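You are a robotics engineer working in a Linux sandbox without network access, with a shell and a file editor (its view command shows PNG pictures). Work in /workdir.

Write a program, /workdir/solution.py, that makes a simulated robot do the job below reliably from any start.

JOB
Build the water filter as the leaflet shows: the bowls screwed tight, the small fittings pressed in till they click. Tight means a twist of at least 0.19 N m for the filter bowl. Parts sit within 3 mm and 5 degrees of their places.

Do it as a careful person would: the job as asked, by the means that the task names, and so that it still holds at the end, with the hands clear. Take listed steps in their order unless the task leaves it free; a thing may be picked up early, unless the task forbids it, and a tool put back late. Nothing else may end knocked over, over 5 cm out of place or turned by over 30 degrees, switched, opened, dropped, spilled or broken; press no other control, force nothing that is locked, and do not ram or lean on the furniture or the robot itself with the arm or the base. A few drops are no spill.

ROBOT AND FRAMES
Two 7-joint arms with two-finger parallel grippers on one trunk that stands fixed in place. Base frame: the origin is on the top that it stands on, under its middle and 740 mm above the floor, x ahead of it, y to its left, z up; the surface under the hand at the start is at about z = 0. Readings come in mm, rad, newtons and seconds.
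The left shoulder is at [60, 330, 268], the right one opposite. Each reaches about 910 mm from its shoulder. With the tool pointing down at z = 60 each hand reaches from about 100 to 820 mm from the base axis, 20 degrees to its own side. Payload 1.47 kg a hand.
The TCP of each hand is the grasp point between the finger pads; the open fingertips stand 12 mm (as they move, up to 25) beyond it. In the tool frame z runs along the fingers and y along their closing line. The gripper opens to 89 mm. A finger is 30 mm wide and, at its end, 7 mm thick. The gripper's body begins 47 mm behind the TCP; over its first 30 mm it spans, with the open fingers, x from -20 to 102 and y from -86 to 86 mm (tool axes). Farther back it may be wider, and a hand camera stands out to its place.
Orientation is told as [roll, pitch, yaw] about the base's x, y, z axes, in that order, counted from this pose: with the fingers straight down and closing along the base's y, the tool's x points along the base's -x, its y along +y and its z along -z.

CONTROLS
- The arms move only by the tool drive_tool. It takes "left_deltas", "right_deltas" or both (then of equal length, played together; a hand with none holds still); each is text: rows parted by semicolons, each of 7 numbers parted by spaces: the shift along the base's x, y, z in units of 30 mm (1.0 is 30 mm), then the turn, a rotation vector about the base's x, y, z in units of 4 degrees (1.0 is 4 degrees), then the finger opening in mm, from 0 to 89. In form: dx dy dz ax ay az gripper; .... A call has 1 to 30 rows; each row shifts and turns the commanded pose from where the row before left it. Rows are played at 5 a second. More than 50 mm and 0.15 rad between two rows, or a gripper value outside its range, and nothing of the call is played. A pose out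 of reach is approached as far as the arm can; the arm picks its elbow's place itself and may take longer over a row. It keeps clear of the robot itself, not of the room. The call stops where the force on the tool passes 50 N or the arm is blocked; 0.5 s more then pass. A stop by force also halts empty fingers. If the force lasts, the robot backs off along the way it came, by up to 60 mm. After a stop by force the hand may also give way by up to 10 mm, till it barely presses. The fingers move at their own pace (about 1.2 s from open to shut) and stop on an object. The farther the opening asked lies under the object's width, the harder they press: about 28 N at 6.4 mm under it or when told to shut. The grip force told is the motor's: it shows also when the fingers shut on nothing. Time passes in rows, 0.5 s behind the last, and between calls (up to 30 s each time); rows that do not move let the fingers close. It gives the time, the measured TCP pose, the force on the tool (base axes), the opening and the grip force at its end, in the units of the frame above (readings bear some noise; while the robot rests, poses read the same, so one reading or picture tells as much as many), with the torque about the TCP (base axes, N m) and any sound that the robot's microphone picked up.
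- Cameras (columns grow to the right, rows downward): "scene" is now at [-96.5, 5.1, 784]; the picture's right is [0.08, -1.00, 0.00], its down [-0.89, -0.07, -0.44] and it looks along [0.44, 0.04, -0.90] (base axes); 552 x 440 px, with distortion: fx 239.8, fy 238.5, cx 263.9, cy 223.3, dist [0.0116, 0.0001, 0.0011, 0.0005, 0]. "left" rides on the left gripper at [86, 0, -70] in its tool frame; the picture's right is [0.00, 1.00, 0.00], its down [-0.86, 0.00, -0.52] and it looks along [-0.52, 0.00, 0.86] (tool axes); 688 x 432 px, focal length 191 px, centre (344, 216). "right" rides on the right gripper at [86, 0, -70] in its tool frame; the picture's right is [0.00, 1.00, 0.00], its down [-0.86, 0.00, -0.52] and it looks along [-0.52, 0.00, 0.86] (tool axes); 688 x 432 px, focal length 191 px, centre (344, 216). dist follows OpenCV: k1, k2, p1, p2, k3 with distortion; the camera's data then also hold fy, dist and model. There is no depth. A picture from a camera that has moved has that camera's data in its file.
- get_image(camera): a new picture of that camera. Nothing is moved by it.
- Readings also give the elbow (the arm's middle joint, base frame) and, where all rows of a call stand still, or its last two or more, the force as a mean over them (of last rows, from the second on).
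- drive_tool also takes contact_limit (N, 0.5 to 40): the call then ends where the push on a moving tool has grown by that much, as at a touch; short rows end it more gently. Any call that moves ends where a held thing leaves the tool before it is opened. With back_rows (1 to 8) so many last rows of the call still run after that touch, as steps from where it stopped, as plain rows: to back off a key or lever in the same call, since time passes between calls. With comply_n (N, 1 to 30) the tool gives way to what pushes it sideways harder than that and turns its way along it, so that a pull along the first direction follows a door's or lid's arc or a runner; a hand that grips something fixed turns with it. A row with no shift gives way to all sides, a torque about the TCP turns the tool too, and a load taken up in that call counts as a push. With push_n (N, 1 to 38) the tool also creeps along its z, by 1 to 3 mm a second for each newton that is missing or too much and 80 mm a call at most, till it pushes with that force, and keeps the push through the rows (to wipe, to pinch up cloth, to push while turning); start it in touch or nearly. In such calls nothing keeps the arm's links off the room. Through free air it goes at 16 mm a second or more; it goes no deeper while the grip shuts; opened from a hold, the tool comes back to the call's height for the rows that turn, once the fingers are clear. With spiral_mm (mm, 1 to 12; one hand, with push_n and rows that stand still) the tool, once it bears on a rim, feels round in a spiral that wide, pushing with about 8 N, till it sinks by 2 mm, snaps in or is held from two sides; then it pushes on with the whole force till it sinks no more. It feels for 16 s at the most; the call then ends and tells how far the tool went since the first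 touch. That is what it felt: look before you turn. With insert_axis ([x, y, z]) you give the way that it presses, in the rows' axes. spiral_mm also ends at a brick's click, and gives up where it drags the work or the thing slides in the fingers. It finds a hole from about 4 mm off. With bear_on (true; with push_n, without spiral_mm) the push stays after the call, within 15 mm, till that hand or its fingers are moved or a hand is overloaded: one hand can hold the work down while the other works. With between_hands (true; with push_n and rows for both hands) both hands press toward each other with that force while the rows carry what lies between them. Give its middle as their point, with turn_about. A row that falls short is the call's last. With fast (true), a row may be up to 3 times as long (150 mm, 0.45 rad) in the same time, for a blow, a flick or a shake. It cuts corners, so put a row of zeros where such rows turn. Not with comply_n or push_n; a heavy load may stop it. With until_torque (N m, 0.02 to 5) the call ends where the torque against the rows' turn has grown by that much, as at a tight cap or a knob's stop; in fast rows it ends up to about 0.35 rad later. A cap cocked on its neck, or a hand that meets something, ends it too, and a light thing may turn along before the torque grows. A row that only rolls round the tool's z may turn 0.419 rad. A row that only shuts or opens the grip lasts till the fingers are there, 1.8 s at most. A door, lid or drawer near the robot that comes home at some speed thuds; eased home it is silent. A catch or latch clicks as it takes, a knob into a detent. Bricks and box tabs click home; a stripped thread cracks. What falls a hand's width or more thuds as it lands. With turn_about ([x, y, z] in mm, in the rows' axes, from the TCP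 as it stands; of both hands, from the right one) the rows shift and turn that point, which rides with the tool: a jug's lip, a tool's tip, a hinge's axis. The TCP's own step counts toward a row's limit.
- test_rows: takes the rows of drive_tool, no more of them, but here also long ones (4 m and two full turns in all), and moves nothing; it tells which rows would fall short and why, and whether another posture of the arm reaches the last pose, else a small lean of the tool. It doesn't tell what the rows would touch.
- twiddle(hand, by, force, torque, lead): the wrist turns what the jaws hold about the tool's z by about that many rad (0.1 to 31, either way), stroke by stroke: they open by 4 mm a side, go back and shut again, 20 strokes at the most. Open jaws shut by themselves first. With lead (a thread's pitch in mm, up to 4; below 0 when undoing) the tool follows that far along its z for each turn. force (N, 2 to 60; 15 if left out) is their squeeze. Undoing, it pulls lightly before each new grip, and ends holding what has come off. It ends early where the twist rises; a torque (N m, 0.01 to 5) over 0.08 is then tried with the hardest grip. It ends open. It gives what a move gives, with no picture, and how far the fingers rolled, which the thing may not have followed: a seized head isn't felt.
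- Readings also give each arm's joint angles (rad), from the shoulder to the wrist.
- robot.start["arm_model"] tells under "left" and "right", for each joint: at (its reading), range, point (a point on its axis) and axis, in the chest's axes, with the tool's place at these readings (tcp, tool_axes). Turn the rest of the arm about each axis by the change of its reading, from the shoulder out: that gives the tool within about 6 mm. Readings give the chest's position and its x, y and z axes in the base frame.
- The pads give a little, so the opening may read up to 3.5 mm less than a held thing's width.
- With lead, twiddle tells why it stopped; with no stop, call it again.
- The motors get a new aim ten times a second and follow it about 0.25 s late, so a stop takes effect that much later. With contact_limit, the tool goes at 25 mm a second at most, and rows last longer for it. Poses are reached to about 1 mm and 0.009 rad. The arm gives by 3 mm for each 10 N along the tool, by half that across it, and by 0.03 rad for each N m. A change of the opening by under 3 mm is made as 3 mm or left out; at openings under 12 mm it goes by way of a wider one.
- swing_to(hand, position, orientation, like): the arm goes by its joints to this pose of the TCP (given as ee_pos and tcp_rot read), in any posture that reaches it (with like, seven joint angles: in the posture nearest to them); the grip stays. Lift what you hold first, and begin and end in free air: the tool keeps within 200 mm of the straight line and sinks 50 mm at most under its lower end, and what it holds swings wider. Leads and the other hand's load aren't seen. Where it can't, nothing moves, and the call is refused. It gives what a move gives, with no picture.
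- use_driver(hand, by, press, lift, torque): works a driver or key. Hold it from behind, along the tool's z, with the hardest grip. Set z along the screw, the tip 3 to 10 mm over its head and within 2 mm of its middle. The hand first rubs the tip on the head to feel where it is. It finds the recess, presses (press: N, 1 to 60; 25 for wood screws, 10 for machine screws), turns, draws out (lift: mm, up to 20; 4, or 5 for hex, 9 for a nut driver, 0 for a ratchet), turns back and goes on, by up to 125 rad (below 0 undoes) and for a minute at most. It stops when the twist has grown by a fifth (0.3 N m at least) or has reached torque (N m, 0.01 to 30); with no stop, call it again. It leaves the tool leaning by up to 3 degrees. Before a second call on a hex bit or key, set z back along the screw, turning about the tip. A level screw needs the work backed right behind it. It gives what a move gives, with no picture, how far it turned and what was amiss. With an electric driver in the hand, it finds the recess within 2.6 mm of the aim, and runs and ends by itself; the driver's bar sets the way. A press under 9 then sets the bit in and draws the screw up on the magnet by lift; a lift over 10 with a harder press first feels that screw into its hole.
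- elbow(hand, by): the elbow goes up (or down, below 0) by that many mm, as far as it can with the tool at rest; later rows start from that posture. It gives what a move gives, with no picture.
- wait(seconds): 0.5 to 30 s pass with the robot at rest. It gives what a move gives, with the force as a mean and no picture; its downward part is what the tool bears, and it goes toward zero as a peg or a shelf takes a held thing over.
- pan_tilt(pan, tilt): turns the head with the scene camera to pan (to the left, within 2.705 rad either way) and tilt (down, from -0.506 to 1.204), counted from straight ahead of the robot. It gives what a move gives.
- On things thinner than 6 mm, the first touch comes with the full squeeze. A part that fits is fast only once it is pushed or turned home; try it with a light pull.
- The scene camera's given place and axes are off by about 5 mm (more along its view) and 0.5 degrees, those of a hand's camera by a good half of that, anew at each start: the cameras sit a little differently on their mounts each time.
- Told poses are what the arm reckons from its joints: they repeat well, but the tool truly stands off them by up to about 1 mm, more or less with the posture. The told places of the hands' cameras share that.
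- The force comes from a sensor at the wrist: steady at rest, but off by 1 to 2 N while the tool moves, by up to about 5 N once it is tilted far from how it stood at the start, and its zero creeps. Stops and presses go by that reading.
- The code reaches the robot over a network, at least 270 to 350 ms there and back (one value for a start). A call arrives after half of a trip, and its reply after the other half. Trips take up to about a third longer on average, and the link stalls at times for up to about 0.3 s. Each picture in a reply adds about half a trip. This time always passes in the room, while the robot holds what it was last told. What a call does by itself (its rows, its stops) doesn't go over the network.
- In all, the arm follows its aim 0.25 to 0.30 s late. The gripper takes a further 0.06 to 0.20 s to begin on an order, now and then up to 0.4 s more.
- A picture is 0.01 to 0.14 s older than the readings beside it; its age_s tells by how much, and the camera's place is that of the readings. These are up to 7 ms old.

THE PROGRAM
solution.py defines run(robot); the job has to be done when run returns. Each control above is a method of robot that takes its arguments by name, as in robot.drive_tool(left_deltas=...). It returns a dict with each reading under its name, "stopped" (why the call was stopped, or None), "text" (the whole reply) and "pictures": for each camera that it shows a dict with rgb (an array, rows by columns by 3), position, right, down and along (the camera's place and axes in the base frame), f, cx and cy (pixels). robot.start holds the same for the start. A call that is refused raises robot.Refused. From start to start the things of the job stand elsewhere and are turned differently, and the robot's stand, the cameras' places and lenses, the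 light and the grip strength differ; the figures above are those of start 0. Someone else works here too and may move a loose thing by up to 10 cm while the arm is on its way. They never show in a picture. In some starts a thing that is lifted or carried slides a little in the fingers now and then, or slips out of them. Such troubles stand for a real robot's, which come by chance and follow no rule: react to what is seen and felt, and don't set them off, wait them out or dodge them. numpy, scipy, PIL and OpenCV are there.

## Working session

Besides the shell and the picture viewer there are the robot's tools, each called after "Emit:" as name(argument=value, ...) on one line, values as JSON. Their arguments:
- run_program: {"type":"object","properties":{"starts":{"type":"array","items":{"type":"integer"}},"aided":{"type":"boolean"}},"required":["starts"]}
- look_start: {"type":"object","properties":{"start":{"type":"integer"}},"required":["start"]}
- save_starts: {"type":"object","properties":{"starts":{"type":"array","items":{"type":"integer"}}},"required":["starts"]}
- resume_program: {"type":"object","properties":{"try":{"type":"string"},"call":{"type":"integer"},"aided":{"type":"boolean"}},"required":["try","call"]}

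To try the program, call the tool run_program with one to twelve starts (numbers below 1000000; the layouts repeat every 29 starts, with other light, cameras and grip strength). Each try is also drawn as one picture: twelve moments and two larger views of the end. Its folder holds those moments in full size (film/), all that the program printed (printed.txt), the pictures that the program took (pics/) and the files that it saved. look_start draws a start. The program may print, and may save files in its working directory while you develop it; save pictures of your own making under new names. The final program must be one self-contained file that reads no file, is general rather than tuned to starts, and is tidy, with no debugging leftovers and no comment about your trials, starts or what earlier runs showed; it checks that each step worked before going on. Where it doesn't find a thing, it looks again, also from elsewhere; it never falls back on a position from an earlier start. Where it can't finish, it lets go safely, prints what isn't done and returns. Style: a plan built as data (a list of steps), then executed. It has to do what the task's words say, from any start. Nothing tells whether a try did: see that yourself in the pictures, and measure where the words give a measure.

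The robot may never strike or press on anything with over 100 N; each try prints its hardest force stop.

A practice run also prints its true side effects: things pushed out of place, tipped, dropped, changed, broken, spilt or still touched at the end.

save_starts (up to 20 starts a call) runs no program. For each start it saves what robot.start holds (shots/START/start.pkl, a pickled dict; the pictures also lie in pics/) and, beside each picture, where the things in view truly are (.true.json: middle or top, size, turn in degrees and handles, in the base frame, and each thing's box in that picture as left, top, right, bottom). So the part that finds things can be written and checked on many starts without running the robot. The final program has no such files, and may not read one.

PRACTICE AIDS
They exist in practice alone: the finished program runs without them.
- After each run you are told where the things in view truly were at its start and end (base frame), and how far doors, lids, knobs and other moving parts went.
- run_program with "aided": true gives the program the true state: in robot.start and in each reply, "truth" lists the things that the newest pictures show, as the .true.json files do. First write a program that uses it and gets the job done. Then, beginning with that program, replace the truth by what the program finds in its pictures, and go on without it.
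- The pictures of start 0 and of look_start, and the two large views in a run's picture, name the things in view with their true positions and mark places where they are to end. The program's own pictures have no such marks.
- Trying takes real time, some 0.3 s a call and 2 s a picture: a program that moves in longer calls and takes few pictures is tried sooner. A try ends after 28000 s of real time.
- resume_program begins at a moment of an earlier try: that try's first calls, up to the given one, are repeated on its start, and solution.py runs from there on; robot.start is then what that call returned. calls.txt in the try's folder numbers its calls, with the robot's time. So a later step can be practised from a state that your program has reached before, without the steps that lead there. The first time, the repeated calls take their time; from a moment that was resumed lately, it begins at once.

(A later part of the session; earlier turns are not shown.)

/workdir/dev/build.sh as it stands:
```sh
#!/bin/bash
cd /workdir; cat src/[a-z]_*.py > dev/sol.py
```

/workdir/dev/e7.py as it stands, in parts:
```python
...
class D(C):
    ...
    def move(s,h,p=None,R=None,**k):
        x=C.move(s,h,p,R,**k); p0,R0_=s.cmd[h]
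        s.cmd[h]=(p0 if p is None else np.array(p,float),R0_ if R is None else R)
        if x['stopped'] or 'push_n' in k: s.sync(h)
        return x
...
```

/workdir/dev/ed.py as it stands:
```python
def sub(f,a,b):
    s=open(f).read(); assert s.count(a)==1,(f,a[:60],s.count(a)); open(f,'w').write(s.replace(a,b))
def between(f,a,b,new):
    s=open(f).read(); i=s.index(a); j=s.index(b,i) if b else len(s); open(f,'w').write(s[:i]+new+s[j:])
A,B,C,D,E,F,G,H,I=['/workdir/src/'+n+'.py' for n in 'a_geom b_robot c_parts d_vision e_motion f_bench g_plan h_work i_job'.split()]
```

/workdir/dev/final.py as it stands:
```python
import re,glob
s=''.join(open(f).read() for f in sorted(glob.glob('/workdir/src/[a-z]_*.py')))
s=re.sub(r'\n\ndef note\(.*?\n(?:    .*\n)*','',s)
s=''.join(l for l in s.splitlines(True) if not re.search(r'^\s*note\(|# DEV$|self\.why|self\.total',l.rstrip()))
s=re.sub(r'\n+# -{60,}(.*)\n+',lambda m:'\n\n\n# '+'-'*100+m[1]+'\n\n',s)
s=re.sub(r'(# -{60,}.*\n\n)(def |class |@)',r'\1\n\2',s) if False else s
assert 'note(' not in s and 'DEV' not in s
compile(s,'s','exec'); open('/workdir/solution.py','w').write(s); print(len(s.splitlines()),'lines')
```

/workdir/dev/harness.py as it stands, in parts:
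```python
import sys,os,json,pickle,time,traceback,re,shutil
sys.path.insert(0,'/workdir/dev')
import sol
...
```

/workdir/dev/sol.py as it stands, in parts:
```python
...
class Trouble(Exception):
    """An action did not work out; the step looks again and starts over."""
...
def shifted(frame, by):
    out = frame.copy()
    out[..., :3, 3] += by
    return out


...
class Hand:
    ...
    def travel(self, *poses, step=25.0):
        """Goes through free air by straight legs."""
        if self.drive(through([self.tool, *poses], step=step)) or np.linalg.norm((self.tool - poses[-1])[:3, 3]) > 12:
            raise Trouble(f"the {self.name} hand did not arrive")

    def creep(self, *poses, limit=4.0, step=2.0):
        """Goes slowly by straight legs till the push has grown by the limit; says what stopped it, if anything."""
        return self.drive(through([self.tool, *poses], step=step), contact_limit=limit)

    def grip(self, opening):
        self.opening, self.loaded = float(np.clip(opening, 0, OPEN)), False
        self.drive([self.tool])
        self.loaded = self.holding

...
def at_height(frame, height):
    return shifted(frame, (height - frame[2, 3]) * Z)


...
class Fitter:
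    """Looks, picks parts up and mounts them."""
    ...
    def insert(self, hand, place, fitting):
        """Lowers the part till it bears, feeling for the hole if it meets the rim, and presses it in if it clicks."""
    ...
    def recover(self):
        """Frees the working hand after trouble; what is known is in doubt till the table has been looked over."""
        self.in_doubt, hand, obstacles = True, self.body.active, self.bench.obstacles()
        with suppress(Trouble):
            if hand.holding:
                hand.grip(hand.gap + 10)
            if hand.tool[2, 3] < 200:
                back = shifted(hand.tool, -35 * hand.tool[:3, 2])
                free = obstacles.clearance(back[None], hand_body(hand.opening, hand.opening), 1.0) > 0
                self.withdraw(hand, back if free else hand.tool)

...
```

View /tmp/m.png

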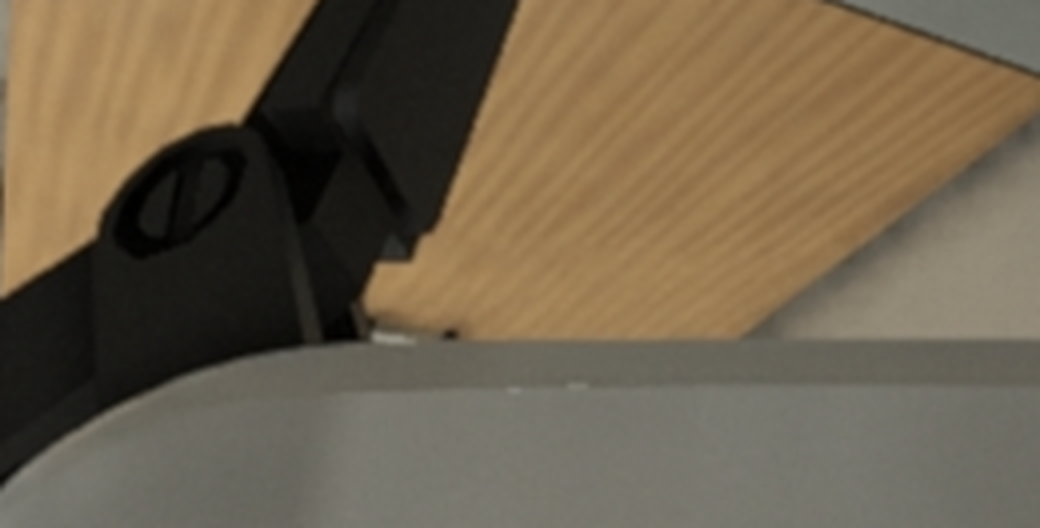

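```bash
cd /workdir; cat dev/near.sh; bash dev/near.sh 026 | cut -c1-200 | head -70; grep -h PUSH -A3 runs/026_start{66,79,108}/brief.txt | head; grep -h 'w 0.0' -A6 runs/026_start{66,79,108}/brief.txt | cut -c1-190
```

```text
#!/bin/bash
# near.sh run-prefix : unusual lines
for d in /workdir/runs/$1_*; do echo "== ${d##*/}"; awk '/MOVE/{m=$3" "$4" "$5" "$6} /TROUBLE|spiral|in_hand2|LOST|NONE|pop/{print substr($0,1,125) " <" m ">"}' $d/brief.txt; done
== 026_start108
== 026_start66
[97]   in_hand2 0.60/280 0.70/227 [4.8 0.3 0.7][-0.   1.5  0. ] err[ 0.8  0.5 -4.5] tilt2/180 <white cartridge left 30>60@-15>
[164] TROUBLE the right hand has lost what it held <bowl right 30>60@0 cam>
[480]   in_hand2 0.50/148 0.51/149 [-1.1  0.8  1. ][-0.1 -1.5 -0. ] err[-0.1 -0.8 -1.8] tilt90/96 <inlet elbow right 9>30@-90>
[623]   in_hand2 0.36/281 0.55/256 [-1.8  0.6  3.6][-0.  -0.2  0.2] err[ 1.2 -1.3 -2.3] tilt0/1 yaw3 <spout left 30>30@-90 cam>
== 026_start68
[475]   spiral [-0.8 -1.9 -1.1] F [-0.9 -0.1  3.5] gap 35.9 [] <inlet elbow right 38>52@-60>
== 026_start74
[375] TROUBLE the flush stopper sits in the fingers so that they would not fit in <flush stopper left 54>38@30>
[452] TROUBLE the left hand has lost what it held <flush stopper left 56>45@60>
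[653]   spiral [-4.1 -0.6  1.2] F [1.  1.4 1. ] gap 16.0 [] <inlet elbow right 31>30@-0>
== 026_start79
== 026_start86
[558]   spiral [ 0.8 -0.2 22.1] F [-0.2  0.2  7.2] gap 9.9 [] <spout left 8>0@-105 cam>
[569]   in_hand2 0.58/282 0.86/252 [-4.   0.4  8.5][-0.  -2.4  0. ] err[ 1.6  0.  -1.3] tilt2/2 yaw-0 <spout left 8>0@-105 cam>
== 026_start95
[96]   in_hand2 0.56/271 0.56/271 [ 0.2 -0.5  0.8][-0.   3.7  0.1] err[ 1.   0.5 -1.1] tilt3/177 <white cartridge left 30>60@-15>
[138]   in_hand2 0.50/240 0.96/247 [ 0.1 -0.1  4.2][-0.  -0.9 -0. ] err[ 1.  -1.   0.2] tilt1/1 <orange cartridge left 0>0@-106>
[251] TROUBLE the left hand has lost what it held <bowl left 30>60@15 cam>
[301] TROUBLE the right hand has lost what it held <bowl right 60>30@-90 cam>
[342] SURVEY 8 base [246.4  36.6   8. ] leaflet True | bowl err[ 2.5 -0.6 -0.2] tilt88/89 | bowl NONE | flow k err[1.  0.3 0. <bowl right 60>30@-90 cam>
[372] SURVEY 15 base [246.5  36.4   8. ] leaflet True | bowl err[ 2.5 -0.6 -0.2] tilt88/89 | bowl NONE | flow k err[ 1.1 -0.9 <bowl right 60>30@-90 cam>
[398] SURVEY 14 base [246.6  36.4   8. ] leaflet True | bowl err[ 1.6 -1.8 -0. ] tilt88/89 | bowl NONE | flow k err[ 0.4 -0.4 <bowl right 60>30@-90 cam>
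[471] TROUBLE the right bowl was not found <bowl left 28>60@-0 cam>
[509] SURVEY 8 base [246.5  36.8   8. ] leaflet True | bowl NONE | flow k err[0.2 0.  0. ] tilt0/0 | flush  err[ 0.8 -0.6 -1. <bowl left 28>60@-0 cam>
[539] SURVEY 15 base [246.5  36.7   8. ] leaflet True | bowl NONE | flow k err[ 0.5 -1.1  0. ] tilt0/0 | flush  err[ 1.  -0.3 <bowl left 28>60@-0 cam>
[565] SURVEY 14 base [246.6  36.8   8. ] leaflet True | bowl NONE | flow k err[ 0.2 -0.1  0. ] tilt0/0 | flush  err[ 1.1 -0.3 <bowl left 28>60@-0 cam>
[565] TROUBLE the right bowl was not found <bowl left 28>60@-0 cam>
[597] SURVEY 8 base [246.7  37.    8. ] leaflet True | bowl NONE | flow k err[0.1 0.  0. ] tilt0/0 | flush  err[ 1.  -0.4 -1. <bowl left 28>60@-0 cam>
[627] SURVEY 15 base [246.6  36.7   8. ] leaflet True | bowl NONE | flow k err[ 0.4 -0.7  0. ] tilt0/0 | flush  err[ 0.9 -0.4 <bowl left 28>60@-0 cam>
[653] SURVEY 14 base [246.5  36.6   8. ] leaflet True | bowl NONE | flow k err[ 0.5 -0.3 -0. ] tilt0/0 | flush  err[ 0.9 -0.5 <bowl left 28>60@-0 cam>
[653] TROUBLE the right bowl was not found <bowl left 28>60@-0 cam>
[685] SURVEY 8 base [246.3  36.8   8. ] leaflet True | bowl NONE | flow k err[-0.3 -0.2  0. ] tilt0/0 | flush  err[ 0.7 -0.5  <bowl left 28>60@-0 cam>
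[715] SURVEY 15 base [246.4  36.6   8. ] leaflet True | bowl NONE | flow k err[ 0.5 -0.9  0. ] tilt0/0? | flush  err[ 0.8 -0. <bowl left 28>60@-0 cam>
[758] SURVEY 14 base [246.6  36.6   8. ] leaflet True | bowl NONE | flow k err[0.4 0.  0. ] tilt0/0 | flush  err[ 1.  -0.5 -1 <bowl left 28>60@-0 cam>
[758] TROUBLE the right bowl was not found <bowl left 28>60@-0 cam>
[790] SURVEY 8 base [246.4  36.8   8. ] leaflet True | bowl NONE | flow k err[-0.1  0.   0. ] tilt0/0 | flush  err[ 0.8 -0.5  <bowl left 28>60@-0 cam>
[820] SURVEY 15 base [246.5  36.6   8. ] leaflet True | bowl NONE | flow k err[ 0.4 -0.6  0. ] tilt0/0 | flush  err[ 1.2 -0.3 <bowl left 28>60@-0 cam>
[846] SURVEY 14 base [246.5  36.6   8. ] leaflet True | bowl NONE | flow k err[0.6 0.2 0. ] tilt0/0 | flush  err[ 1.1 -0.4 -1 <bowl left 28>60@-0 cam>
[397]   round inlet elbow 0.00/0 [0. 0. 0.][0. 0. 0.] err[-0.4  0.6 -0.3] tilt90/90
[401]   recheck  0.93/73 [0.2 0.  0.3][ 0.4 -0.3  0.4] err[-0.4 -0.6  0.1] tilt91/90
[404]   grip gap 18.4 off [-0.1  0.3  0.3] F [-0.3 -0.7 -0.6]
[408]   in_hand 0.84/65 0.84/65 [ 0.8  0.  -0.7][ 0.   0.5 -0. ] err[ 0.3 -0.2 -1.1] tilt0/0
[408]   sight 0.74/770 [ 0.5 -0.8 -0.5][ 0.   0.  -0.1]
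[412]   in_hand 0.84/66 0.84/66 [-0.  -0.   0.5][ 0.   1.1 -0. ] err[-0.9 -0.2 -1.2] tilt1/0
[412]   sight 0.66/836 [ 0.4 -0.9 -0.5][-0.  0.  0.]
--
[397]   round inlet elbow 0.00/0 [0. 0. 0.][0. 0. 0.] err[-1.  -1.6 -0.3] tilt90/90
[401]   recheck  0.91/73 [-0.1  0.1  0.2][ 0.2 -0.1 -0.1] err[0.3 0.5 0.1] tilt90/90
[404]   grip gap 18.9 off [0.1 0.4 0.6] F [ 0.5 -2.3 -0.3]
[408]   in_hand 0.95/72 0.95/72 [ 1.4  0.1 -0.9][ 0.   0.5 -0. ] err[ 0.8  0.6 -0.4] tilt1/1
[408]   sight 0.82/779 [-0.5  0.6 -0.3][ 0.   0.  -0.1]
[412]   in_hand 0.87/74 0.87/74 [ 0.8  0.1 -0.7][-0.  -0.4 -0. ] err[ 0.7  0.6 -0.3] tilt1/1
[412]   sight 0.71/860 [-0.8  0.4 -0.4][ 0.   0.  -0.2]
```

```bash
cd /workdir; for d in runs/02[0-6]_*; do n=$(grep -c 'lost what it held' $d/printed.txt); [ $n -gt 0 ] && { echo -n "$(basename $d): "; [ -f $d/brief.txt ] && grep -E 'MOVE|lost what' $d/brief.txt | grep -B1 'lost what' | grep MOVE | awk '{printf "%s/%s ", $3,$4}'; tail -2 $d/printed.txt | grep -E 'built|Not done' | cut -c1-40; echo; }; done | grep -v '^$'; ls -d runs/02[0-6]_* | wc -l
```

```text
021_start30: inlet/elbow inlet/elbow The filter is built.
021_start39: flush/stopper The filter is built.
021_start45: white/cartridge orange/cartridge The filter is built.
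021_start57: inlet/elbow The filter is built.
023_start111: black/cartridge The filter is built.
023_start112: orange/cartridge inlet/elbow The filter is built.
023_start87: orange/cartridge The filter is built.
024_start125: white/cartridge 
024_start130: bowl/left bowl/right flush/stopper flush/stopper The filter is built.
024_start135: inlet/elbow flow/knob The filter is built.
024_start137: spout/left The filter is built.
025_start125: white/cartridge white/cartridge 
026_start66: bowl/right The filter is built.
026_start74: flush/stopper The filter is built.
026_start95: bowl/left bowl/right Not done: right bowl, flush stopper, inl
45
```

```bash
cd /workdir; for s in 66 79 108; do echo == $s; grep -E 'MOVE (inlet|flush)' runs/026_start$s/brief.txt | cut -c1-150; done; echo; sed -n '/MOVE flush/,/MOVE inlet/p' runs/026_start74/brief.txt | cut -c1-170 | head -60
```

```text
== 66
[411] MOVE flush stopper left 54>38@30 cam up w 18.5 [347. 354.  17.] -> [224. 175.  42.] final t912 cpu59
[449] MOVE inlet elbow right 9>30@-90 cam low w 39.0 [176. 211.  15.] -> [315. 417.   8.] via t986 cpu67
[494] MOVE inlet elbow left 60>30@-75 cam up w 35.5 [315. 417.   8.] -> [368. 312.   9.] via t1071 cpu73
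[528] MOVE inlet elbow left 29>30@0 cam up w 15.5 [368. 312.  10.] -> [267. 176.  42.] final t1140 cpu75
== 79
[358] MOVE flush stopper left 30>60@60 cam low w 9.0 [306. 336.  32.] -> [343. 389.   9.] via t813 cpu44
[387] MOVE flush stopper right 52>38@30 cam up w 18.5 [342. 389.   9.] -> [173. 127.  42.] final t862 cpu46
[421] MOVE inlet elbow right 30>30@-90 cam low w 39.0 [155. 285.  16.] -> [355. 175.  16.] via t927 cpu54
[449] MOVE inlet elbow right 45>45@-60 cam up w 35.5 [355. 175.  16.] -> [318. 260.   9.] via t977 cpu59
[478] MOVE inlet elbow left 29>30@-0 cam up w 15.5 [317. 260.  10.] -> [218. 127.  42.] final t1030 cpu59
== 108
[358] MOVE flush stopper left 30>60@60 cam low w 9.0 [306. 335.  32.] -> [343. 389.   9.] via t796 cpu45
[386] MOVE flush stopper right 52>38@30 cam up w 18.5 [342. 390.   9.] -> [176. 128.  42.] final t845 cpu46
[421] MOVE inlet elbow right 30>30@150 cam low w 39.0 [154. 284.  16.] -> [334. 142.  16.] via t914 cpu56
[451] MOVE inlet elbow left 52>38@-60 cam up w 35.5 [334. 142.  16.] -> [318. 260.  10.] via t971 cpu61
[486] MOVE inlet elbow left 30>30@-0 cam up w 15.5 [318. 261.  10.] -> [220. 129.  42.] final t1036 cpu62

[339] MOVE flush stopper left 54>38@30 cam up w 18.5 [317. 403.  17.] -> [225. 228.  42.] final t786 cpu46
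[351]   recheck  0.89/68 [-0.6 -1.5  0.1][-0.5  0.9 -1.2] err[-0.1 -2.2 -1.1] tilt91/91
[351]   round flow knob 0.91/29 [-1.  -4.   0.8][-0.8 -0.2  0. ] err[-2.  -4.3  0.8] tilt1/0
[351]   round inlet elbow 0.00/0 [0. 0. 0.][0. 0. 0.] err[-2.9 -2.1 -0.5] tilt90/90
[355]   recheck  0.90/74 [-0.2  0.1  0.1][-0.3  0.5  0.4] err[-0.3 -2.1 -1. ] tilt91/91
[358]   grip gap 18.3 off [-0.4  0.4 -0.6] F [ 1.1  3.9 -0.7]
[363]   in_hand 0.89/62 0.89/62 [ 0.1 -0.1  0. ][-0.   1.7  0. ] err[-2.1 -1.3 -0.5] tilt1/0
[363]   sight 0.75/738 [-1.7 -0.1 -0.1][-0.   0.  -0.6]
[367]   in_hand 0.76/63 0.76/63 [ 2.8 -0.   0.8][ 0.   0.8 -0. ] err[-1.5 -0.3 -0.1] tilt1/1
[367]   sight 0.73/838 [-1.8 -0.3 -0.3][-0.   0.  -0.6]
[375] TROUBLE the flush stopper sits in the fingers so that they would not fit in
[415] SURVEY 8 base [246.3  87.2   8. ] leaflet True | flow k err[-1.1  0.4 -0. ] tilt0/0 | flush  err[ 0.9  0.4 -1.1] tilt90/91? | inlet  err[-1.4 -0.4 -0.5] tilt90/90? 
[429] INSPECT flush stopper 3 [-0.6 -1.6 -0.7][ 7.3 14.1 -3.6] err[ 0.3 -1.2 -1.8] tilt99/91
[439] INSPECT inlet elbow 3 [ 0.4 -1.1 -0. ][ 0.  -0.1 -1.2] err[-1.1 -1.5 -0.5] tilt90/90
[439] MOVE flush stopper left 56>45@60 cam up w 18.5 [314. 403.  19.] -> [224. 229.  42.] final t1004 cpu66
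[443]   recheck  0.84/70 [-1.1 -1.   0.1][-0.7  1.3  0.6] err[-0.8 -2.1 -1.6] tilt100/91
[443]   round flow knob 0.88/29 [-0.7 -4.3  0.8][-0.7 -0.2  0. ] err[-1.8 -3.8  0.8] tilt1/0
[443]   round inlet elbow 0.50/5 [-0.1 -1.4  0.1][ 0. -0.  0.] err[-1.1 -2.9 -0.4] tilt90/90
[447]   recheck  0.86/73 [0.2 0.2 0.1][-0.6  1.1  0.5] err[-0.4 -1.7 -0.9] tilt91/91
[450]   grip gap 18.7 off [ 0.4 -0.4  0.5] F [0.7 3.5 0.2]
[452] TROUBLE the left hand has lost what it held
[491] SURVEY 8 base [246.2  87.2   8. ] leaflet True | flow k err[-0.7  0.4  0. ] tilt0/0 | flush  err[-0.1  1.2 -0.6] tilt180/180 | inlet  err[-1.6 -0.9 -2.4] tilt94/90?
[505] INSPECT inlet elbow 3 [-0.4 -0.7  1.9][-12.7  23.3   0.3] err[-1.9 -1.6 -0.5] tilt90/90
[505] MOVE flush stopper left 30>60@120 cam low w 9.0 [278. 297.  40.] -> [327. 476.   9.] via t1150 cpu95
[508]   recheck  0.94/47 [-0.4 -0.8 -0.3][1.2 2.  3.2] err[-0.5  0.4 -0.9] tilt178/180
[508]   round flow knob 0.00/0 [0. 0. 0.][0. 0. 0.] err[-0.7  0.4  0. ] tilt0/0
[508]   round inlet elbow 0.00/0 [0. 0. 0.][0. 0. 0.] err[-1.9 -1.6 -0.5] tilt90/90
[512]   recheck  0.94/75 [-0.2 -0.1 -0.4][0.2 0.8 0.4] err[-0.7  0.3 -1. ] tilt179/180
[515]   grip gap 9.0 off [-0.2 -0.1  0.1] F [0.6 1.9 2.8]
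[519]   in_hand 0.83/44 0.83/44 [ 1.8  0.8 -0.4][-0.   0.2 -0. ] err[-0.3 -2.9  3.2] tilt90/90
[523]   in_hand 0.90/39 0.90/39 [-0.3  0.1  1.5][-0.  -0.5  0. ] err[ 0.9 -3.6  0.1] tilt91/91
[527]   in_hand 0.90/39 0.90/39 [-0.3  0.1  1.5][-0.  -0.4 -0. ] err[ 0.8 -3.1  0.5] tilt90/90
[530]   down [-0.3 -0.4  0.7] F [ 0.1 -0.6 -0.4] gap 9.0 []
[535]   recheck  0.93/65 [ 0.   0.1 -0. ][0.2 0.1 0.2] err[ 0.9 -3.   0.7] tilt90/90
[535] MOVE flush stopper left 45>45@60 cam up w 18.5 [327. 476.   9.] -> [224. 229.  42.] final t1208 cpu97
[541]   recheck  0.90/60 [-1.4  3.3  0.1][ 0.9  0.5 -0. ] err[-0.5  0.2 -0. ] tilt91/90
[545]   recheck  0.86/71 [0.1 0.1 0.1][0.7 0.4 0.7] err[-0.3  0.2 -0. ] tilt91/90
[548]   grip gap 18.3 off [0.  0.6 0.4] F [-0.3  1.2  0.4]
[552]   in_hand 0.92/57 0.92/57 [-0.2  0.1 -0.2][-0.   0.7  0. ] err[-2.2 -1.4 -0.2] tilt1/0
[552]   sight 0.81/678 [-0.6 -0.9 -0.3][ 0.   0.  -0.6]
[556]   in_hand 0.92/57 0.92/57 [-0.4  0.1 -0.1][-0.   0.6  0. ] err[-1.5 -2.1 -0.3] tilt0/1
[556]   sight 0.87/646 [-0.6 -1.3 -0.5][-0.   0.  -0.7]
[559]   down [-0.9 -1.2  1.2] F [0.  1.3 0.8] gap 18.3 []
[560]   press [-0.6 -1.6  0. ] F [-1.2  2.1  0.2] gap 18.3 ['snap']
[565]   sight 0.79/534 [-0.7 -0.5 -0. ][ 0.  -0.  -0.5]
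[565]   confirm  0.96/64 [0.6 0.5 0.1][-0.  -0.1  0. ] err[-0.4  1.1  0.5] tilt0/0
[565] MOVE inlet elbow left 23>0@135 cam up w 39.0 [473. 315.   8.] -> [ 316. -170.   16.] via t1268 cpu106
```

```bash
cd /workdir; python3 - <<'EOF'
import sys; sys.path.insert(0,'/workdir/dev')
from ed import *
sub(H,'''        """Frees the working hand after trouble; what is known is in doubt till the table has been looked over."""
''','''        """Sets down what the working hand still holds and frees it; all is in doubt till the next look round."""
''')
sub(H,'''            if hand.holding:
                hand.grip(hand.gap + 10)
''','''            if hand.holding:
                hand.loaded = False
                hand.creep(at_height(hand.tool, 0))
                hand.grip(hand.gap + 10)
''')
EOF
bash dev/build.sh; ls runs/026_start86/state_* | sort -t_ -k3 -n | head -3
echo '{"try":"026_start86","call":36}' > dev/resume.json
cat > solution.py <<'EOF'
import sys; sys.path.insert(0,'/workdir/dev')
import harness, sol
real_line_up, real_put_back, real_confirm = sol.Fitter.line_up, sol.Fitter.put_back, sol.Fitter.confirm
def line_up(self, part, move, *a):
    sol.Fitter.line_up = real_line_up
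    move.hand.travel(sol.shifted(move.hand.tool, (90, 0, 0)))
    raise sol.Trouble("forced fault")
def put_back(self, *a):
    sol.Fitter.put_back = real_put_back
    raise sol.Trouble("forced fault in put_back")
def confirm(self, *a):
    real_confirm(self, *a); raise SystemExit
sol.Fitter.line_up, sol.Fitter.put_back, sol.Fitter.confirm = line_up, put_back, confirm
def run(robot):
    try: harness.run(robot)
    except SystemExit: print("stopped after the first mounted part")
EOF
grep -m1 MOVE runs/026_start86/brief.txt | cut -c1-140
```

```text
runs/026_start86/state_0.pkl
runs/026_start86/state_36.pkl
runs/026_start86/state_63.pkl
[36] MOVE black cartridge right 15>15@-60 cam low w 35.0 [377. 270.   8.] -> [248.  38.  52.] final t68 cpu25
```

Emit:
resume_program(try="026_start86", call=36, aided=true)

```text
start 86: the program ran to its end; ended at 300 s after 111 calls; force stops 0; side effects: none; picture: runs/027_start86/film.png
truly, at the start (base frame, mm): white cartridge middle [228.0, -180.0, 44.0], turned -90.0 degrees; black cartridge middle [376.0, 269.0, 44.0], turned 80.0 degrees; orange cartridge middle [199.0, -254.0, 44.0], turned -99.0 degrees; filter bowl middle [384.0, 40.0, 36.0], turned 169.0 degrees; filter bowl middle [358.0, -155.0, 57.0], turned -90.0 degrees; filter bowl middle [358.0, -245.0, 57.0], turned -90.0 degrees; filter spout middle [403.0, -77.0, 76.0], turned 0.0 degrees; inlet elbow middle [173.0, 262.0, 14.0], turned 178.0 degrees; flush stopper middle [462.0, 370.0, 16.0], turned 17.0 degrees; flow knob middle [401.0, 162.0, 19.0], turned -169.0 degrees; water filter leaflet middle [571.0, 82.0, 133.0], turned -89.0 degrees; beige work board middle [308.0, 35.0, 12.0], turned -90.0 degrees; filter base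 middle [246.0, 35.0, 39.0], turned -90.0 degrees
truly, at the end (base frame, mm): white cartridge middle [228.0, -180.0, 44.0], turned -90.0 degrees; black cartridge middle [246.0, 38.0, 88.0], turned 26.0 degrees; orange cartridge middle [199.0, -254.0, 44.0], turned -99.0 degrees; filter bowl middle [388.0, 57.0, 37.0], turned 79.0 degrees; filter bowl middle [358.0, -245.0, 57.0], turned -90.0 degrees; filter spout middle [402.0, -79.0, 76.0], turned 0.0 degrees; inlet elbow middle [172.0, 262.0, 14.0], turned 178.0 degrees; flow knob middle [401.0, 162.0, 19.0], turned -169.0 degrees; filter base middle [246.0, 35.0, 39.0], turned -90.0 degrees; beige work board middle [308.0, 35.0, 12.0], turned -90.0 degrees; water filter leaflet middle [571.0, 82.0, 133.0], turned -89.0 degrees
Trying again: forced fault in put_back.
stopped after the first mounted part
```

```bash
cd /workdir; awk '$1+0>=49 && $1+0<=58' runs/027_start86/log.txt | cut -c1-250; grep -E 'MOVE|SURVEY|TROUBLE' runs/027_start86/brief.txt | cut -c1-200
```

```text
49 t96 drive_tool right  rows15 g0.00 p[247.5  37.7 161.2] r[ -0.1 -14.8 119.9] F[ 0.  -0.2 -0.8] M[0.02, 0.01, 0.01] gap35.0/28.1 
50 t98 drive_tool right  rows4 g0.00 p[338.8  37.5 161.7] r[  0.  -14.8 119.8] F[ 0.3  0.  -0.7] M[0.0, 0.04, 0.02] gap35.0/27.8 
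51 t104 drive_tool right {'contact_limit': 4.0} rows30 g0.00 p[338.2  38.4 113.4] r[  0.  -14.8 119.8] F[ 0.1 -0.2  0.4] M[-0.01, 0.02, 0.02] gap35.0/27.6 stopped in row 27 (right hand): the force on the tool changed by as much as was asked; the comm
52 t106 drive_tool right  rows1 g45.0 p[338.1  38.2 113.2] r[  0.  -14.8 119.8] F[ 0.  -0.1 -0.2] M[0.0, 0.01, 0.01] gap44.8/0.0 
53 t109 drive_tool right {'contact_limit': 10.0} rows12 g45.0 p[343.   29.8 167.8] r[ -0.1 -14.8 119.8] F[ 0.3 -0.1 -0.1] M[0.0, 0.05, 0.0] gap44.8/0.2 
54 t110 drive_tool right  rows3 g45.0 p[342.2  30.5 206.5] r[ -0.1 -14.8 119.8] F[ 0.1  0.1 -0.2] M[-0.02, 0.03, 0.01] gap44.8/0.0 
55 t112 drive_tool right  rows1 g89.0 p[342.2  30.5 206.2] r[  0.  -14.8 119.8] F[ 0.2 -0.1 -0.1] M[-0.01, 0.04, 0.01] gap88.9/0.1 
56 t114 swing_to right  p[ 469.8 -155.   219.9] r[  2.8 -12.2  93.3] F[0.2 0.1 0.1] M[-0.03, 0.03, 0.02] gap88.9/0.0 dq0.06 
57 t116 swing_to right  p[ 490.5 -373.9  233. ] r[ 5.7 -9.2 66.5] F[0.1 0.  0. ] M[-0.03, 0.03, 0.0] gap88.9/0.0 dq0.03 
58 t118 swing_to right  p[ 402.6 -569.6  244.7] r[ 9.1 -6.  39.3] F[ 0.  -0.2 -0.1] M[0.0, 0.02, 0.01] gap88.9/0.0 dq0.06 
[36] MOVE black cartridge right 15>15@-60 cam low w 35.0 [377. 270.   8.] -> [248.  38.  52.] final t68 cpu2
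[50] TROUBLE forced fault in put_back
[92] SURVEY 8 base [247.3  35.3   8. ] leaflet True | bowl err[ 0.3 -0.7 -1.1] tilt90/90 | bowl err[ 0.2 -0.5 -0.4] tilt0/0 | bowl err[ 1.  -0.2 -0.4] tilt0/0 | orange err[-0.4  1.   0.1] tilt0/0 | fl
[92] MOVE black cartridge left 15>15@60 cam low w 35.0 [375. -67.  25.] -> [317. 409.  17.] via t179 cpu19
[118] MOVE black cartridge left 38>52@-120 cam up w 35.0 [312. 413.  17.] -> [247.  38.  52.] final t242 cpu21
```

```bash
cd /workdir; python3 dev/final.py; cp solution.py dev/solution_028.py; python3 /tmp/unused.py solution.py; awk 'length($0)>120' solution.py | wc -l; grep -n -E '\bopen\(|pickle|json|truth|import ' solution.py; echo; grep -n '#' solution.py | grep -v -- '-----' | cut -c1-150
```

```text
2180 lines
unused top ['run']
unused attrs set()
undefined free {'obstacles', 'self', 'needed'}
undefined height {'hand', 'place'}
0
6:import re
7:from collections import Counter, namedtuple
8:from contextlib import suppress
9:from dataclasses import dataclass, field
10:from functools import cache
11:from itertools import islice, pairwise, product
13:import cv2
14:import numpy as np
15:from scipy.sparse.csgraph import dijkstra
16:from scipy.spatial.transform import Rotation

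299:# Balls (link, x, y, z, radius) that cover the right arm standing straight up; the left one is its mirror image.
309:# The hand out to the side and the shoulder's bulge turned away from the work.
311:# Balls (x, y, z, radius) that cover a gripper at any opening, in the tool frame.
316:# The robot keeps its grippers out of these cylinders (low, high, radius) round the foot of each arm.
359:# The open fingertips as the hand's camera sees them; they tell where the camera truly sits.
551:# Groups (colour, points, weight) of points that show a colour, or do not; the search goes by the anchor.
574:# Where the pads may press: a line through the part, the way the jaws close, the width there, how far the part
575:# reaches beside the line, how much of the line the pads must cover, how unwelcome the hold is, and the side from
576:# which the part would hide its own foot from the camera.
660:# How plain colours look against the table: mean and spread of log brightness, red over green and green over blue.
1315:# Lines in the tool frame along which the hand's camera sees well past the fingers.
1318:# A place where a part can rest: its like poses there, what each (hand, grasp, pose) costs, and what going there costs.
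1335:        # A grasp is placed by how far the pads' foremost corners reach across the line and along it.
1640:# Hand positions (x, y to the hand's own side, heading in degrees) for each round of looking over the table.
1649:# How a part goes home: how far above its place it must come in, how far above it the rim is, and whether it clicks.
1655:# How a held part may have swung or slid down between the pads, how loosely that guess holds, and the fit's reaches.
2086:# The leaflet's steps; those that share a stage may be taken in any order. Places are in the frame of the filter's base.
```

Emit:
run_program(starts=[200,204,208,212,216,220,224])

```text
start 200: the program ran to its end; ended at 2474 s after 1130 calls; force stops 0; side effects: none; picture: runs/028_start200/film.png
truly, at the start (base frame, mm): white cartridge middle [216.0, -237.0, 44.0], turned -24.0 degrees; black cartridge middle [127.0, 256.0, 18.0], turned 89.0 degrees; orange cartridge middle [486.0, -253.0, 17.0], turned -94.0 degrees; filter bowl middle [269.0, 255.0, 36.0], turned 35.0 degrees; filter bowl middle [299.0, -173.0, 36.0], turned 167.0 degrees; filter bowl middle [304.0, -264.0, 36.0], turned -159.0 degrees; filter spout middle [403.0, -77.0, 76.0], turned 0.0 degrees; inlet elbow middle [187.0, 290.0, 16.0], turned -167.0 degrees; flush stopper middle [387.0, 380.0, 10.0], turned 164.0 degrees; flow knob middle [336.0, 138.0, 19.0], turned 94.0 degrees; water filter leaflet middle [587.0, 34.0, 133.0], turned -91.0 degrees; filter base middle [246.0, 35.0, 39.0], turned -90.0 degrees; beige work board middle [308.0, 35.0, 12.0], turned -90.0 degrees
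truly, at the end (base frame, mm): white cartridge middle [245.0, 122.0, 88.0], turned -16.0 degrees; black cartridge middle [246.0, 37.0, 88.0], turned -63.0 degrees; orange cartridge middle [247.0, -48.0, 88.0], turned -107.0 degrees; filter bowl middle [246.0, 37.0, 89.0], turned 10.0 degrees; filter bowl middle [247.0, -48.0, 89.0], turned -35.0 degrees; filter bowl middle [245.0, 122.0, 89.0], turned 107.0 degrees; filter spout middle [246.0, -105.0, 109.0], turned -91.0 degrees; inlet elbow middle [257.0, 176.0, 62.0], turned -89.0 degrees; flush stopper middle [223.0, 176.0, 58.0], turned -169.0 degrees; flow knob middle [223.0, -106.0, 57.0], turned 105.0 degrees
Trying again: the fingers met something on their way to the black cartridge.
Trying again: the black cartridge was not found.
Trying again: the flow knob is not where it was.
The filter is built.

start 204: the program ran to its end; ended at 1215 s after 567 calls; force stops 0; side effects: none; picture: runs/028_start204/film.png
truly, at the start (base frame, mm): white cartridge middle [250.0, -222.0, 44.0], turned -140.0 degrees; black cartridge middle [220.0, 240.0, 44.0], turned -48.0 degrees; orange cartridge middle [170.0, -350.0, 17.0], turned 170.0 degrees; filter bowl middle [403.0, 224.0, 36.0], turned -132.0 degrees; filter bowl middle [358.0, -155.0, 57.0], turned -90.0 degrees; filter bowl middle [306.0, -293.0, 36.0], turned -90.0 degrees; filter spout middle [403.0, -77.0, 76.0], turned 0.0 degrees; inlet elbow middle [323.0, 296.0, 16.0], turned 146.0 degrees; flush stopper middle [308.0, 364.0, 17.0], turned -166.0 degrees; flow knob middle [350.0, -22.0, 19.0], turned 144.0 degrees; water filter leaflet middle [567.0, 134.0, 133.0], turned -88.0 degrees; beige work board middle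 [308.0, 35.0, 12.0], turned -90.0 degrees; filter base middle [246.0, 35.0, 39.0], turned -90.0 degrees
truly, at the end (base frame, mm): white cartridge middle [246.0, 123.0, 88.0], turned -140.0 degrees; black cartridge middle [247.0, 38.0, 88.0], turned -47.0 degrees; orange cartridge middle [246.0, -47.0, 88.0], turned -68.0 degrees; filter bowl middle [247.0, 38.0, 89.0], turned 17.0 degrees; filter bowl middle [246.0, 123.0, 89.0], turned -79.0 degrees; filter bowl middle [247.0, -47.0, 89.0], turned -3.0 degrees; filter spout middle [245.0, -105.0, 109.0], turned -91.0 degrees; inlet elbow middle [258.0, 177.0, 62.0], turned -89.0 degrees; flush stopper middle [224.0, 177.0, 58.0], turned -153.0 degrees; flow knob middle [223.0, -105.0, 57.0], turned 31.0 degrees
The filter is built.

start 208: the program ran to its end; ended at 1262 s after 562 calls; force stops 0; side effects: none; picture: runs/028_start208/film.png
truly, at the start (base frame, mm): white cartridge middle [262.0, -184.0, 44.0], turned 171.0 degrees; black cartridge middle [279.0, 287.0, 44.0], turned 167.0 degrees; orange cartridge middle [127.0, -242.0, 17.0], turned 87.0 degrees; filter bowl middle [341.0, 206.0, 36.0], turned -101.0 degrees; filter bowl middle [365.0, -163.0, 36.0], turned 96.0 degrees; filter bowl middle [362.0, -269.0, 36.0], turned -76.0 degrees; filter spout middle [403.0, -77.0, 76.0], turned 0.0 degrees; inlet elbow middle [395.0, 294.0, 16.0], turned 88.0 degrees; flush stopper middle [461.0, 366.0, 9.0], turned 5.0 degrees; flow knob middle [359.0, 79.0, 19.0], turned 149.0 degrees; water filter leaflet middle [595.0, 61.0, 133.0], turned -91.0 degrees; beige work board middle [308.0, 35.0, 12.0], turned -90.0 degrees; filter base middle [246.0, 35.0, 39.0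], turned -90.0 degrees
truly, at the end (base frame, mm): white cartridge middle [247.0, 121.0, 88.0], turned 172.0 degrees; black cartridge middle [247.0, 38.0, 88.0], turned 165.0 degrees; orange cartridge middle [247.0, -48.0, 88.0], turned 107.0 degrees; filter bowl middle [247.0, 37.0, 89.0], turned -111.0 degrees; filter bowl middle [246.0, 122.0, 89.0], turned 15.0 degrees; filter bowl middle [247.0, -48.0, 89.0], turned -44.0 degrees; filter spout middle [246.0, -105.0, 109.0], turned -91.0 degrees; inlet elbow middle [258.0, 176.0, 62.0], turned -90.0 degrees; flush stopper middle [224.0, 176.0, 58.0], turned 106.0 degrees; flow knob middle [223.0, -106.0, 57.0], turned 148.0 degrees
The filter is built.

start 212: the program ran to its end; ended at 1255 s after 572 calls; force stops 0; side effects: none; picture: runs/028_start212/film.png
truly, at the start (base frame, mm): white cartridge middle [200.0, -229.0, 44.0], turned -7.0 degrees; black cartridge middle [130.0, 194.0, 44.0], turned -21.0 degrees; orange cartridge middle [205.0, -304.0, 44.0], turned -66.0 degrees; filter bowl middle [299.0, 50.0, 36.0], turned -29.0 degrees; filter bowl middle [308.0, -205.0, 57.0], turned -90.0 degrees; filter bowl middle [349.0, -326.0, 36.0], turned -2.0 degrees; filter spout middle [353.0, -127.0, 76.0], turned 0.0 degrees; inlet elbow middle [197.0, 227.0, 16.0], turned 152.0 degrees; flush stopper middle [166.0, 273.0, 18.0], turned 100.0 degrees; flow knob middle [354.0, -22.0, 19.0], turned -85.0 degrees; water filter leaflet middle [545.0, -36.0, 133.0], turned -96.0 degrees; beige work board middle [258.0, -15.0, 12.0], turned -90.0 degrees; filter base middle [196.0, -15.0, 39.0], turned -90.0 degrees
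truly, at the end (base frame, mm): white cartridge middle [196.0, 73.0, 88.0], turned -7.0 degrees; black cartridge middle [197.0, -12.0, 88.0], turned -8.0 degrees; orange cartridge middle [197.0, -97.0, 88.0], turned -67.0 degrees; filter bowl middle [197.0, -12.0, 89.0], turned 12.0 degrees; filter bowl middle [197.0, 73.0, 89.0], turned -80.0 degrees; filter bowl middle [197.0, -97.0, 89.0], turned -26.0 degrees; filter spout middle [196.0, -155.0, 109.0], turned -91.0 degrees; inlet elbow middle [208.0, 127.0, 62.0], turned -90.0 degrees; flush stopper middle [174.0, 127.0, 58.0], turned -4.0 degrees; flow knob middle [174.0, -155.0, 57.0], turned -87.0 degrees
The filter is built.

start 216: the program ran to its end; ended at 1263 s after 584 calls; force stops 0; side effects: none; picture: runs/028_start216/film.png
truly, at the start (base frame, mm): white cartridge middle [130.0, 109.0, 17.0], turned 172.0 degrees; black cartridge middle [185.0, 349.0, 44.0], turned 0.0 degrees; orange cartridge middle [240.0, -228.0, 44.0], turned -146.0 degrees; filter bowl middle [362.0, 246.0, 36.0], turned 44.0 degrees; filter bowl middle [390.0, 103.0, 36.0], turned -76.0 degrees; filter bowl middle [407.0, -220.0, 36.0], turned 0.0 degrees; filter spout middle [403.0, -27.0, 76.0], turned 0.0 degrees; inlet elbow middle [452.0, 329.0, 11.0], turned 0.0 degrees; flush stopper middle [307.0, 382.0, 18.0], turned 95.0 degrees; flow knob middle [273.0, 294.0, 19.0], turned 166.0 degrees; water filter leaflet middle [556.0, 69.0, 133.0], turned -91.0 degrees; filter base middle [246.0, 85.0, 39.0], turned -90.0 degrees; beige work board middle [308.0, 85.0, 12.0], turned -90.0 degrees
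truly, at the end (base frame, mm): white cartridge middle [247.0, 173.0, 88.0], turned -4.0 degrees; black cartridge middle [246.0, 88.0, 88.0], turned 0.0 degrees; orange cartridge middle [247.0, 3.0, 88.0], turned -147.0 degrees; filter bowl middle [247.0, 173.0, 89.0], turned -172.0 degrees; filter bowl middle [247.0, 88.0, 89.0], turned 8.0 degrees; filter bowl middle [247.0, 3.0, 89.0], turned -33.0 degrees; filter spout middle [245.0, -56.0, 109.0], turned -89.0 degrees; inlet elbow middle [259.0, 227.0, 62.0], turned -90.0 degrees; flush stopper middle [225.0, 227.0, 58.0], turned 19.0 degrees; flow knob middle [223.0, -55.0, 57.0], turned 178.0 degrees
Trying again: the inlet elbow is not well in the fingers.
The filter is built.

start 220: the program ran to its end; ended at 1271 s after 598 calls; force stops 0; side effects: none; picture: runs/028_start220/film.png
truly, at the start (base frame, mm): white cartridge middle [185.0, -211.0, 44.0], turned -54.0 degrees; black cartridge middle [223.0, 307.0, 44.0], turned -120.0 degrees; orange cartridge middle [214.0, -272.0, 44.0], turned -177.0 degrees; filter bowl middle [359.0, 216.0, 36.0], turned 0.0 degrees; filter bowl middle [291.0, -165.0, 36.0], turned 170.0 degrees; filter bowl middle [308.0, -294.0, 36.0], turned -90.0 degrees; filter spout middle [353.0, -77.0, 76.0], turned 0.0 degrees; inlet elbow middle [338.0, 286.0, 16.0], turned -18.0 degrees; flush stopper middle [350.0, 407.0, 10.0], turned -78.0 degrees; flow knob middle [328.0, -1.0, 19.0], turned -147.0 degrees; water filter leaflet middle [526.0, -28.0, 133.0], turned -89.0 degrees; beige work board middle [258.0, 35.0, 12.0], turned -90.0 degrees; filter base middle [196.0, 35.0, 39.0], turned -90.0 degrees
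truly, at the end (base frame, mm): white cartridge middle [196.0, 124.0, 88.0], turned -69.0 degrees; black cartridge middle [196.0, 40.0, 88.0], turned -120.0 degrees; orange cartridge middle [197.0, -45.0, 88.0], turned -177.0 degrees; filter bowl middle [196.0, 124.0, 89.0], turned 30.0 degrees; filter bowl middle [196.0, 39.0, 89.0], turned 42.0 degrees; filter bowl middle [197.0, -46.0, 89.0], turned -48.0 degrees; filter spout middle [195.0, -103.0, 109.0], turned -91.0 degrees; inlet elbow middle [208.0, 178.0, 62.0], turned -90.0 degrees; flush stopper middle [174.0, 178.0, 58.0], turned -128.0 degrees; flow knob middle [173.0, -104.0, 57.0], turned 152.0 degrees
The filter is built.

start 224: the program ran to its end; ended at 1294 s after 610 calls; force stops 0; side effects: none; picture: runs/028_start224/film.png
truly, at the start (base frame, mm): white cartridge middle [445.0, -276.0, 17.0], turned 90.0 degrees; black cartridge middle [129.0, 187.0, 44.0], turned 47.0 degrees; orange cartridge middle [347.0, -325.0, 44.0], turned 89.0 degrees; filter bowl middle [295.0, -62.0, 36.0], turned -108.0 degrees; filter bowl middle [308.0, -205.0, 57.0], turned -90.0 degrees; filter bowl middle [283.0, -361.0, 34.0], turned -31.0 degrees; filter spout middle [353.0, -127.0, 76.0], turned 0.0 degrees; inlet elbow middle [154.0, 262.0, 16.0], turned 94.0 degrees; flush stopper middle [306.0, 336.0, 16.0], turned 123.0 degrees; flow knob middle [373.0, 71.0, 19.0], turned 83.0 degrees; water filter leaflet middle [544.0, 51.0, 133.0], turned -82.0 degrees; beige work board middle [258.0, -15.0, 12.0], turned -90.0 degrees; filter base middle [196.0, -15.0, 39.0], turned -90.0 degrees
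truly, at the end (base frame, mm): white cartridge middle [195.0, 73.0, 88.0], turned -45.0 degrees; black cartridge middle [196.0, -11.0, 88.0], turned 48.0 degrees; orange cartridge middle [197.0, -96.0, 88.0], turned 105.0 degrees; filter bowl middle [196.0, -12.0, 89.0], turned 8.0 degrees; filter bowl middle [195.0, 73.0, 89.0], turned -84.0 degrees; filter bowl middle [196.0, -97.0, 89.0], turned -102.0 degrees; filter spout middle [195.0, -154.0, 109.0], turned -90.0 degrees; inlet elbow middle [207.0, 128.0, 62.0], turned -92.0 degrees; flush stopper middle [173.0, 127.0, 58.0], turned -56.0 degrees; flow knob middle [173.0, -155.0, 57.0], turned 88.0 degrees
The filter is built.
```

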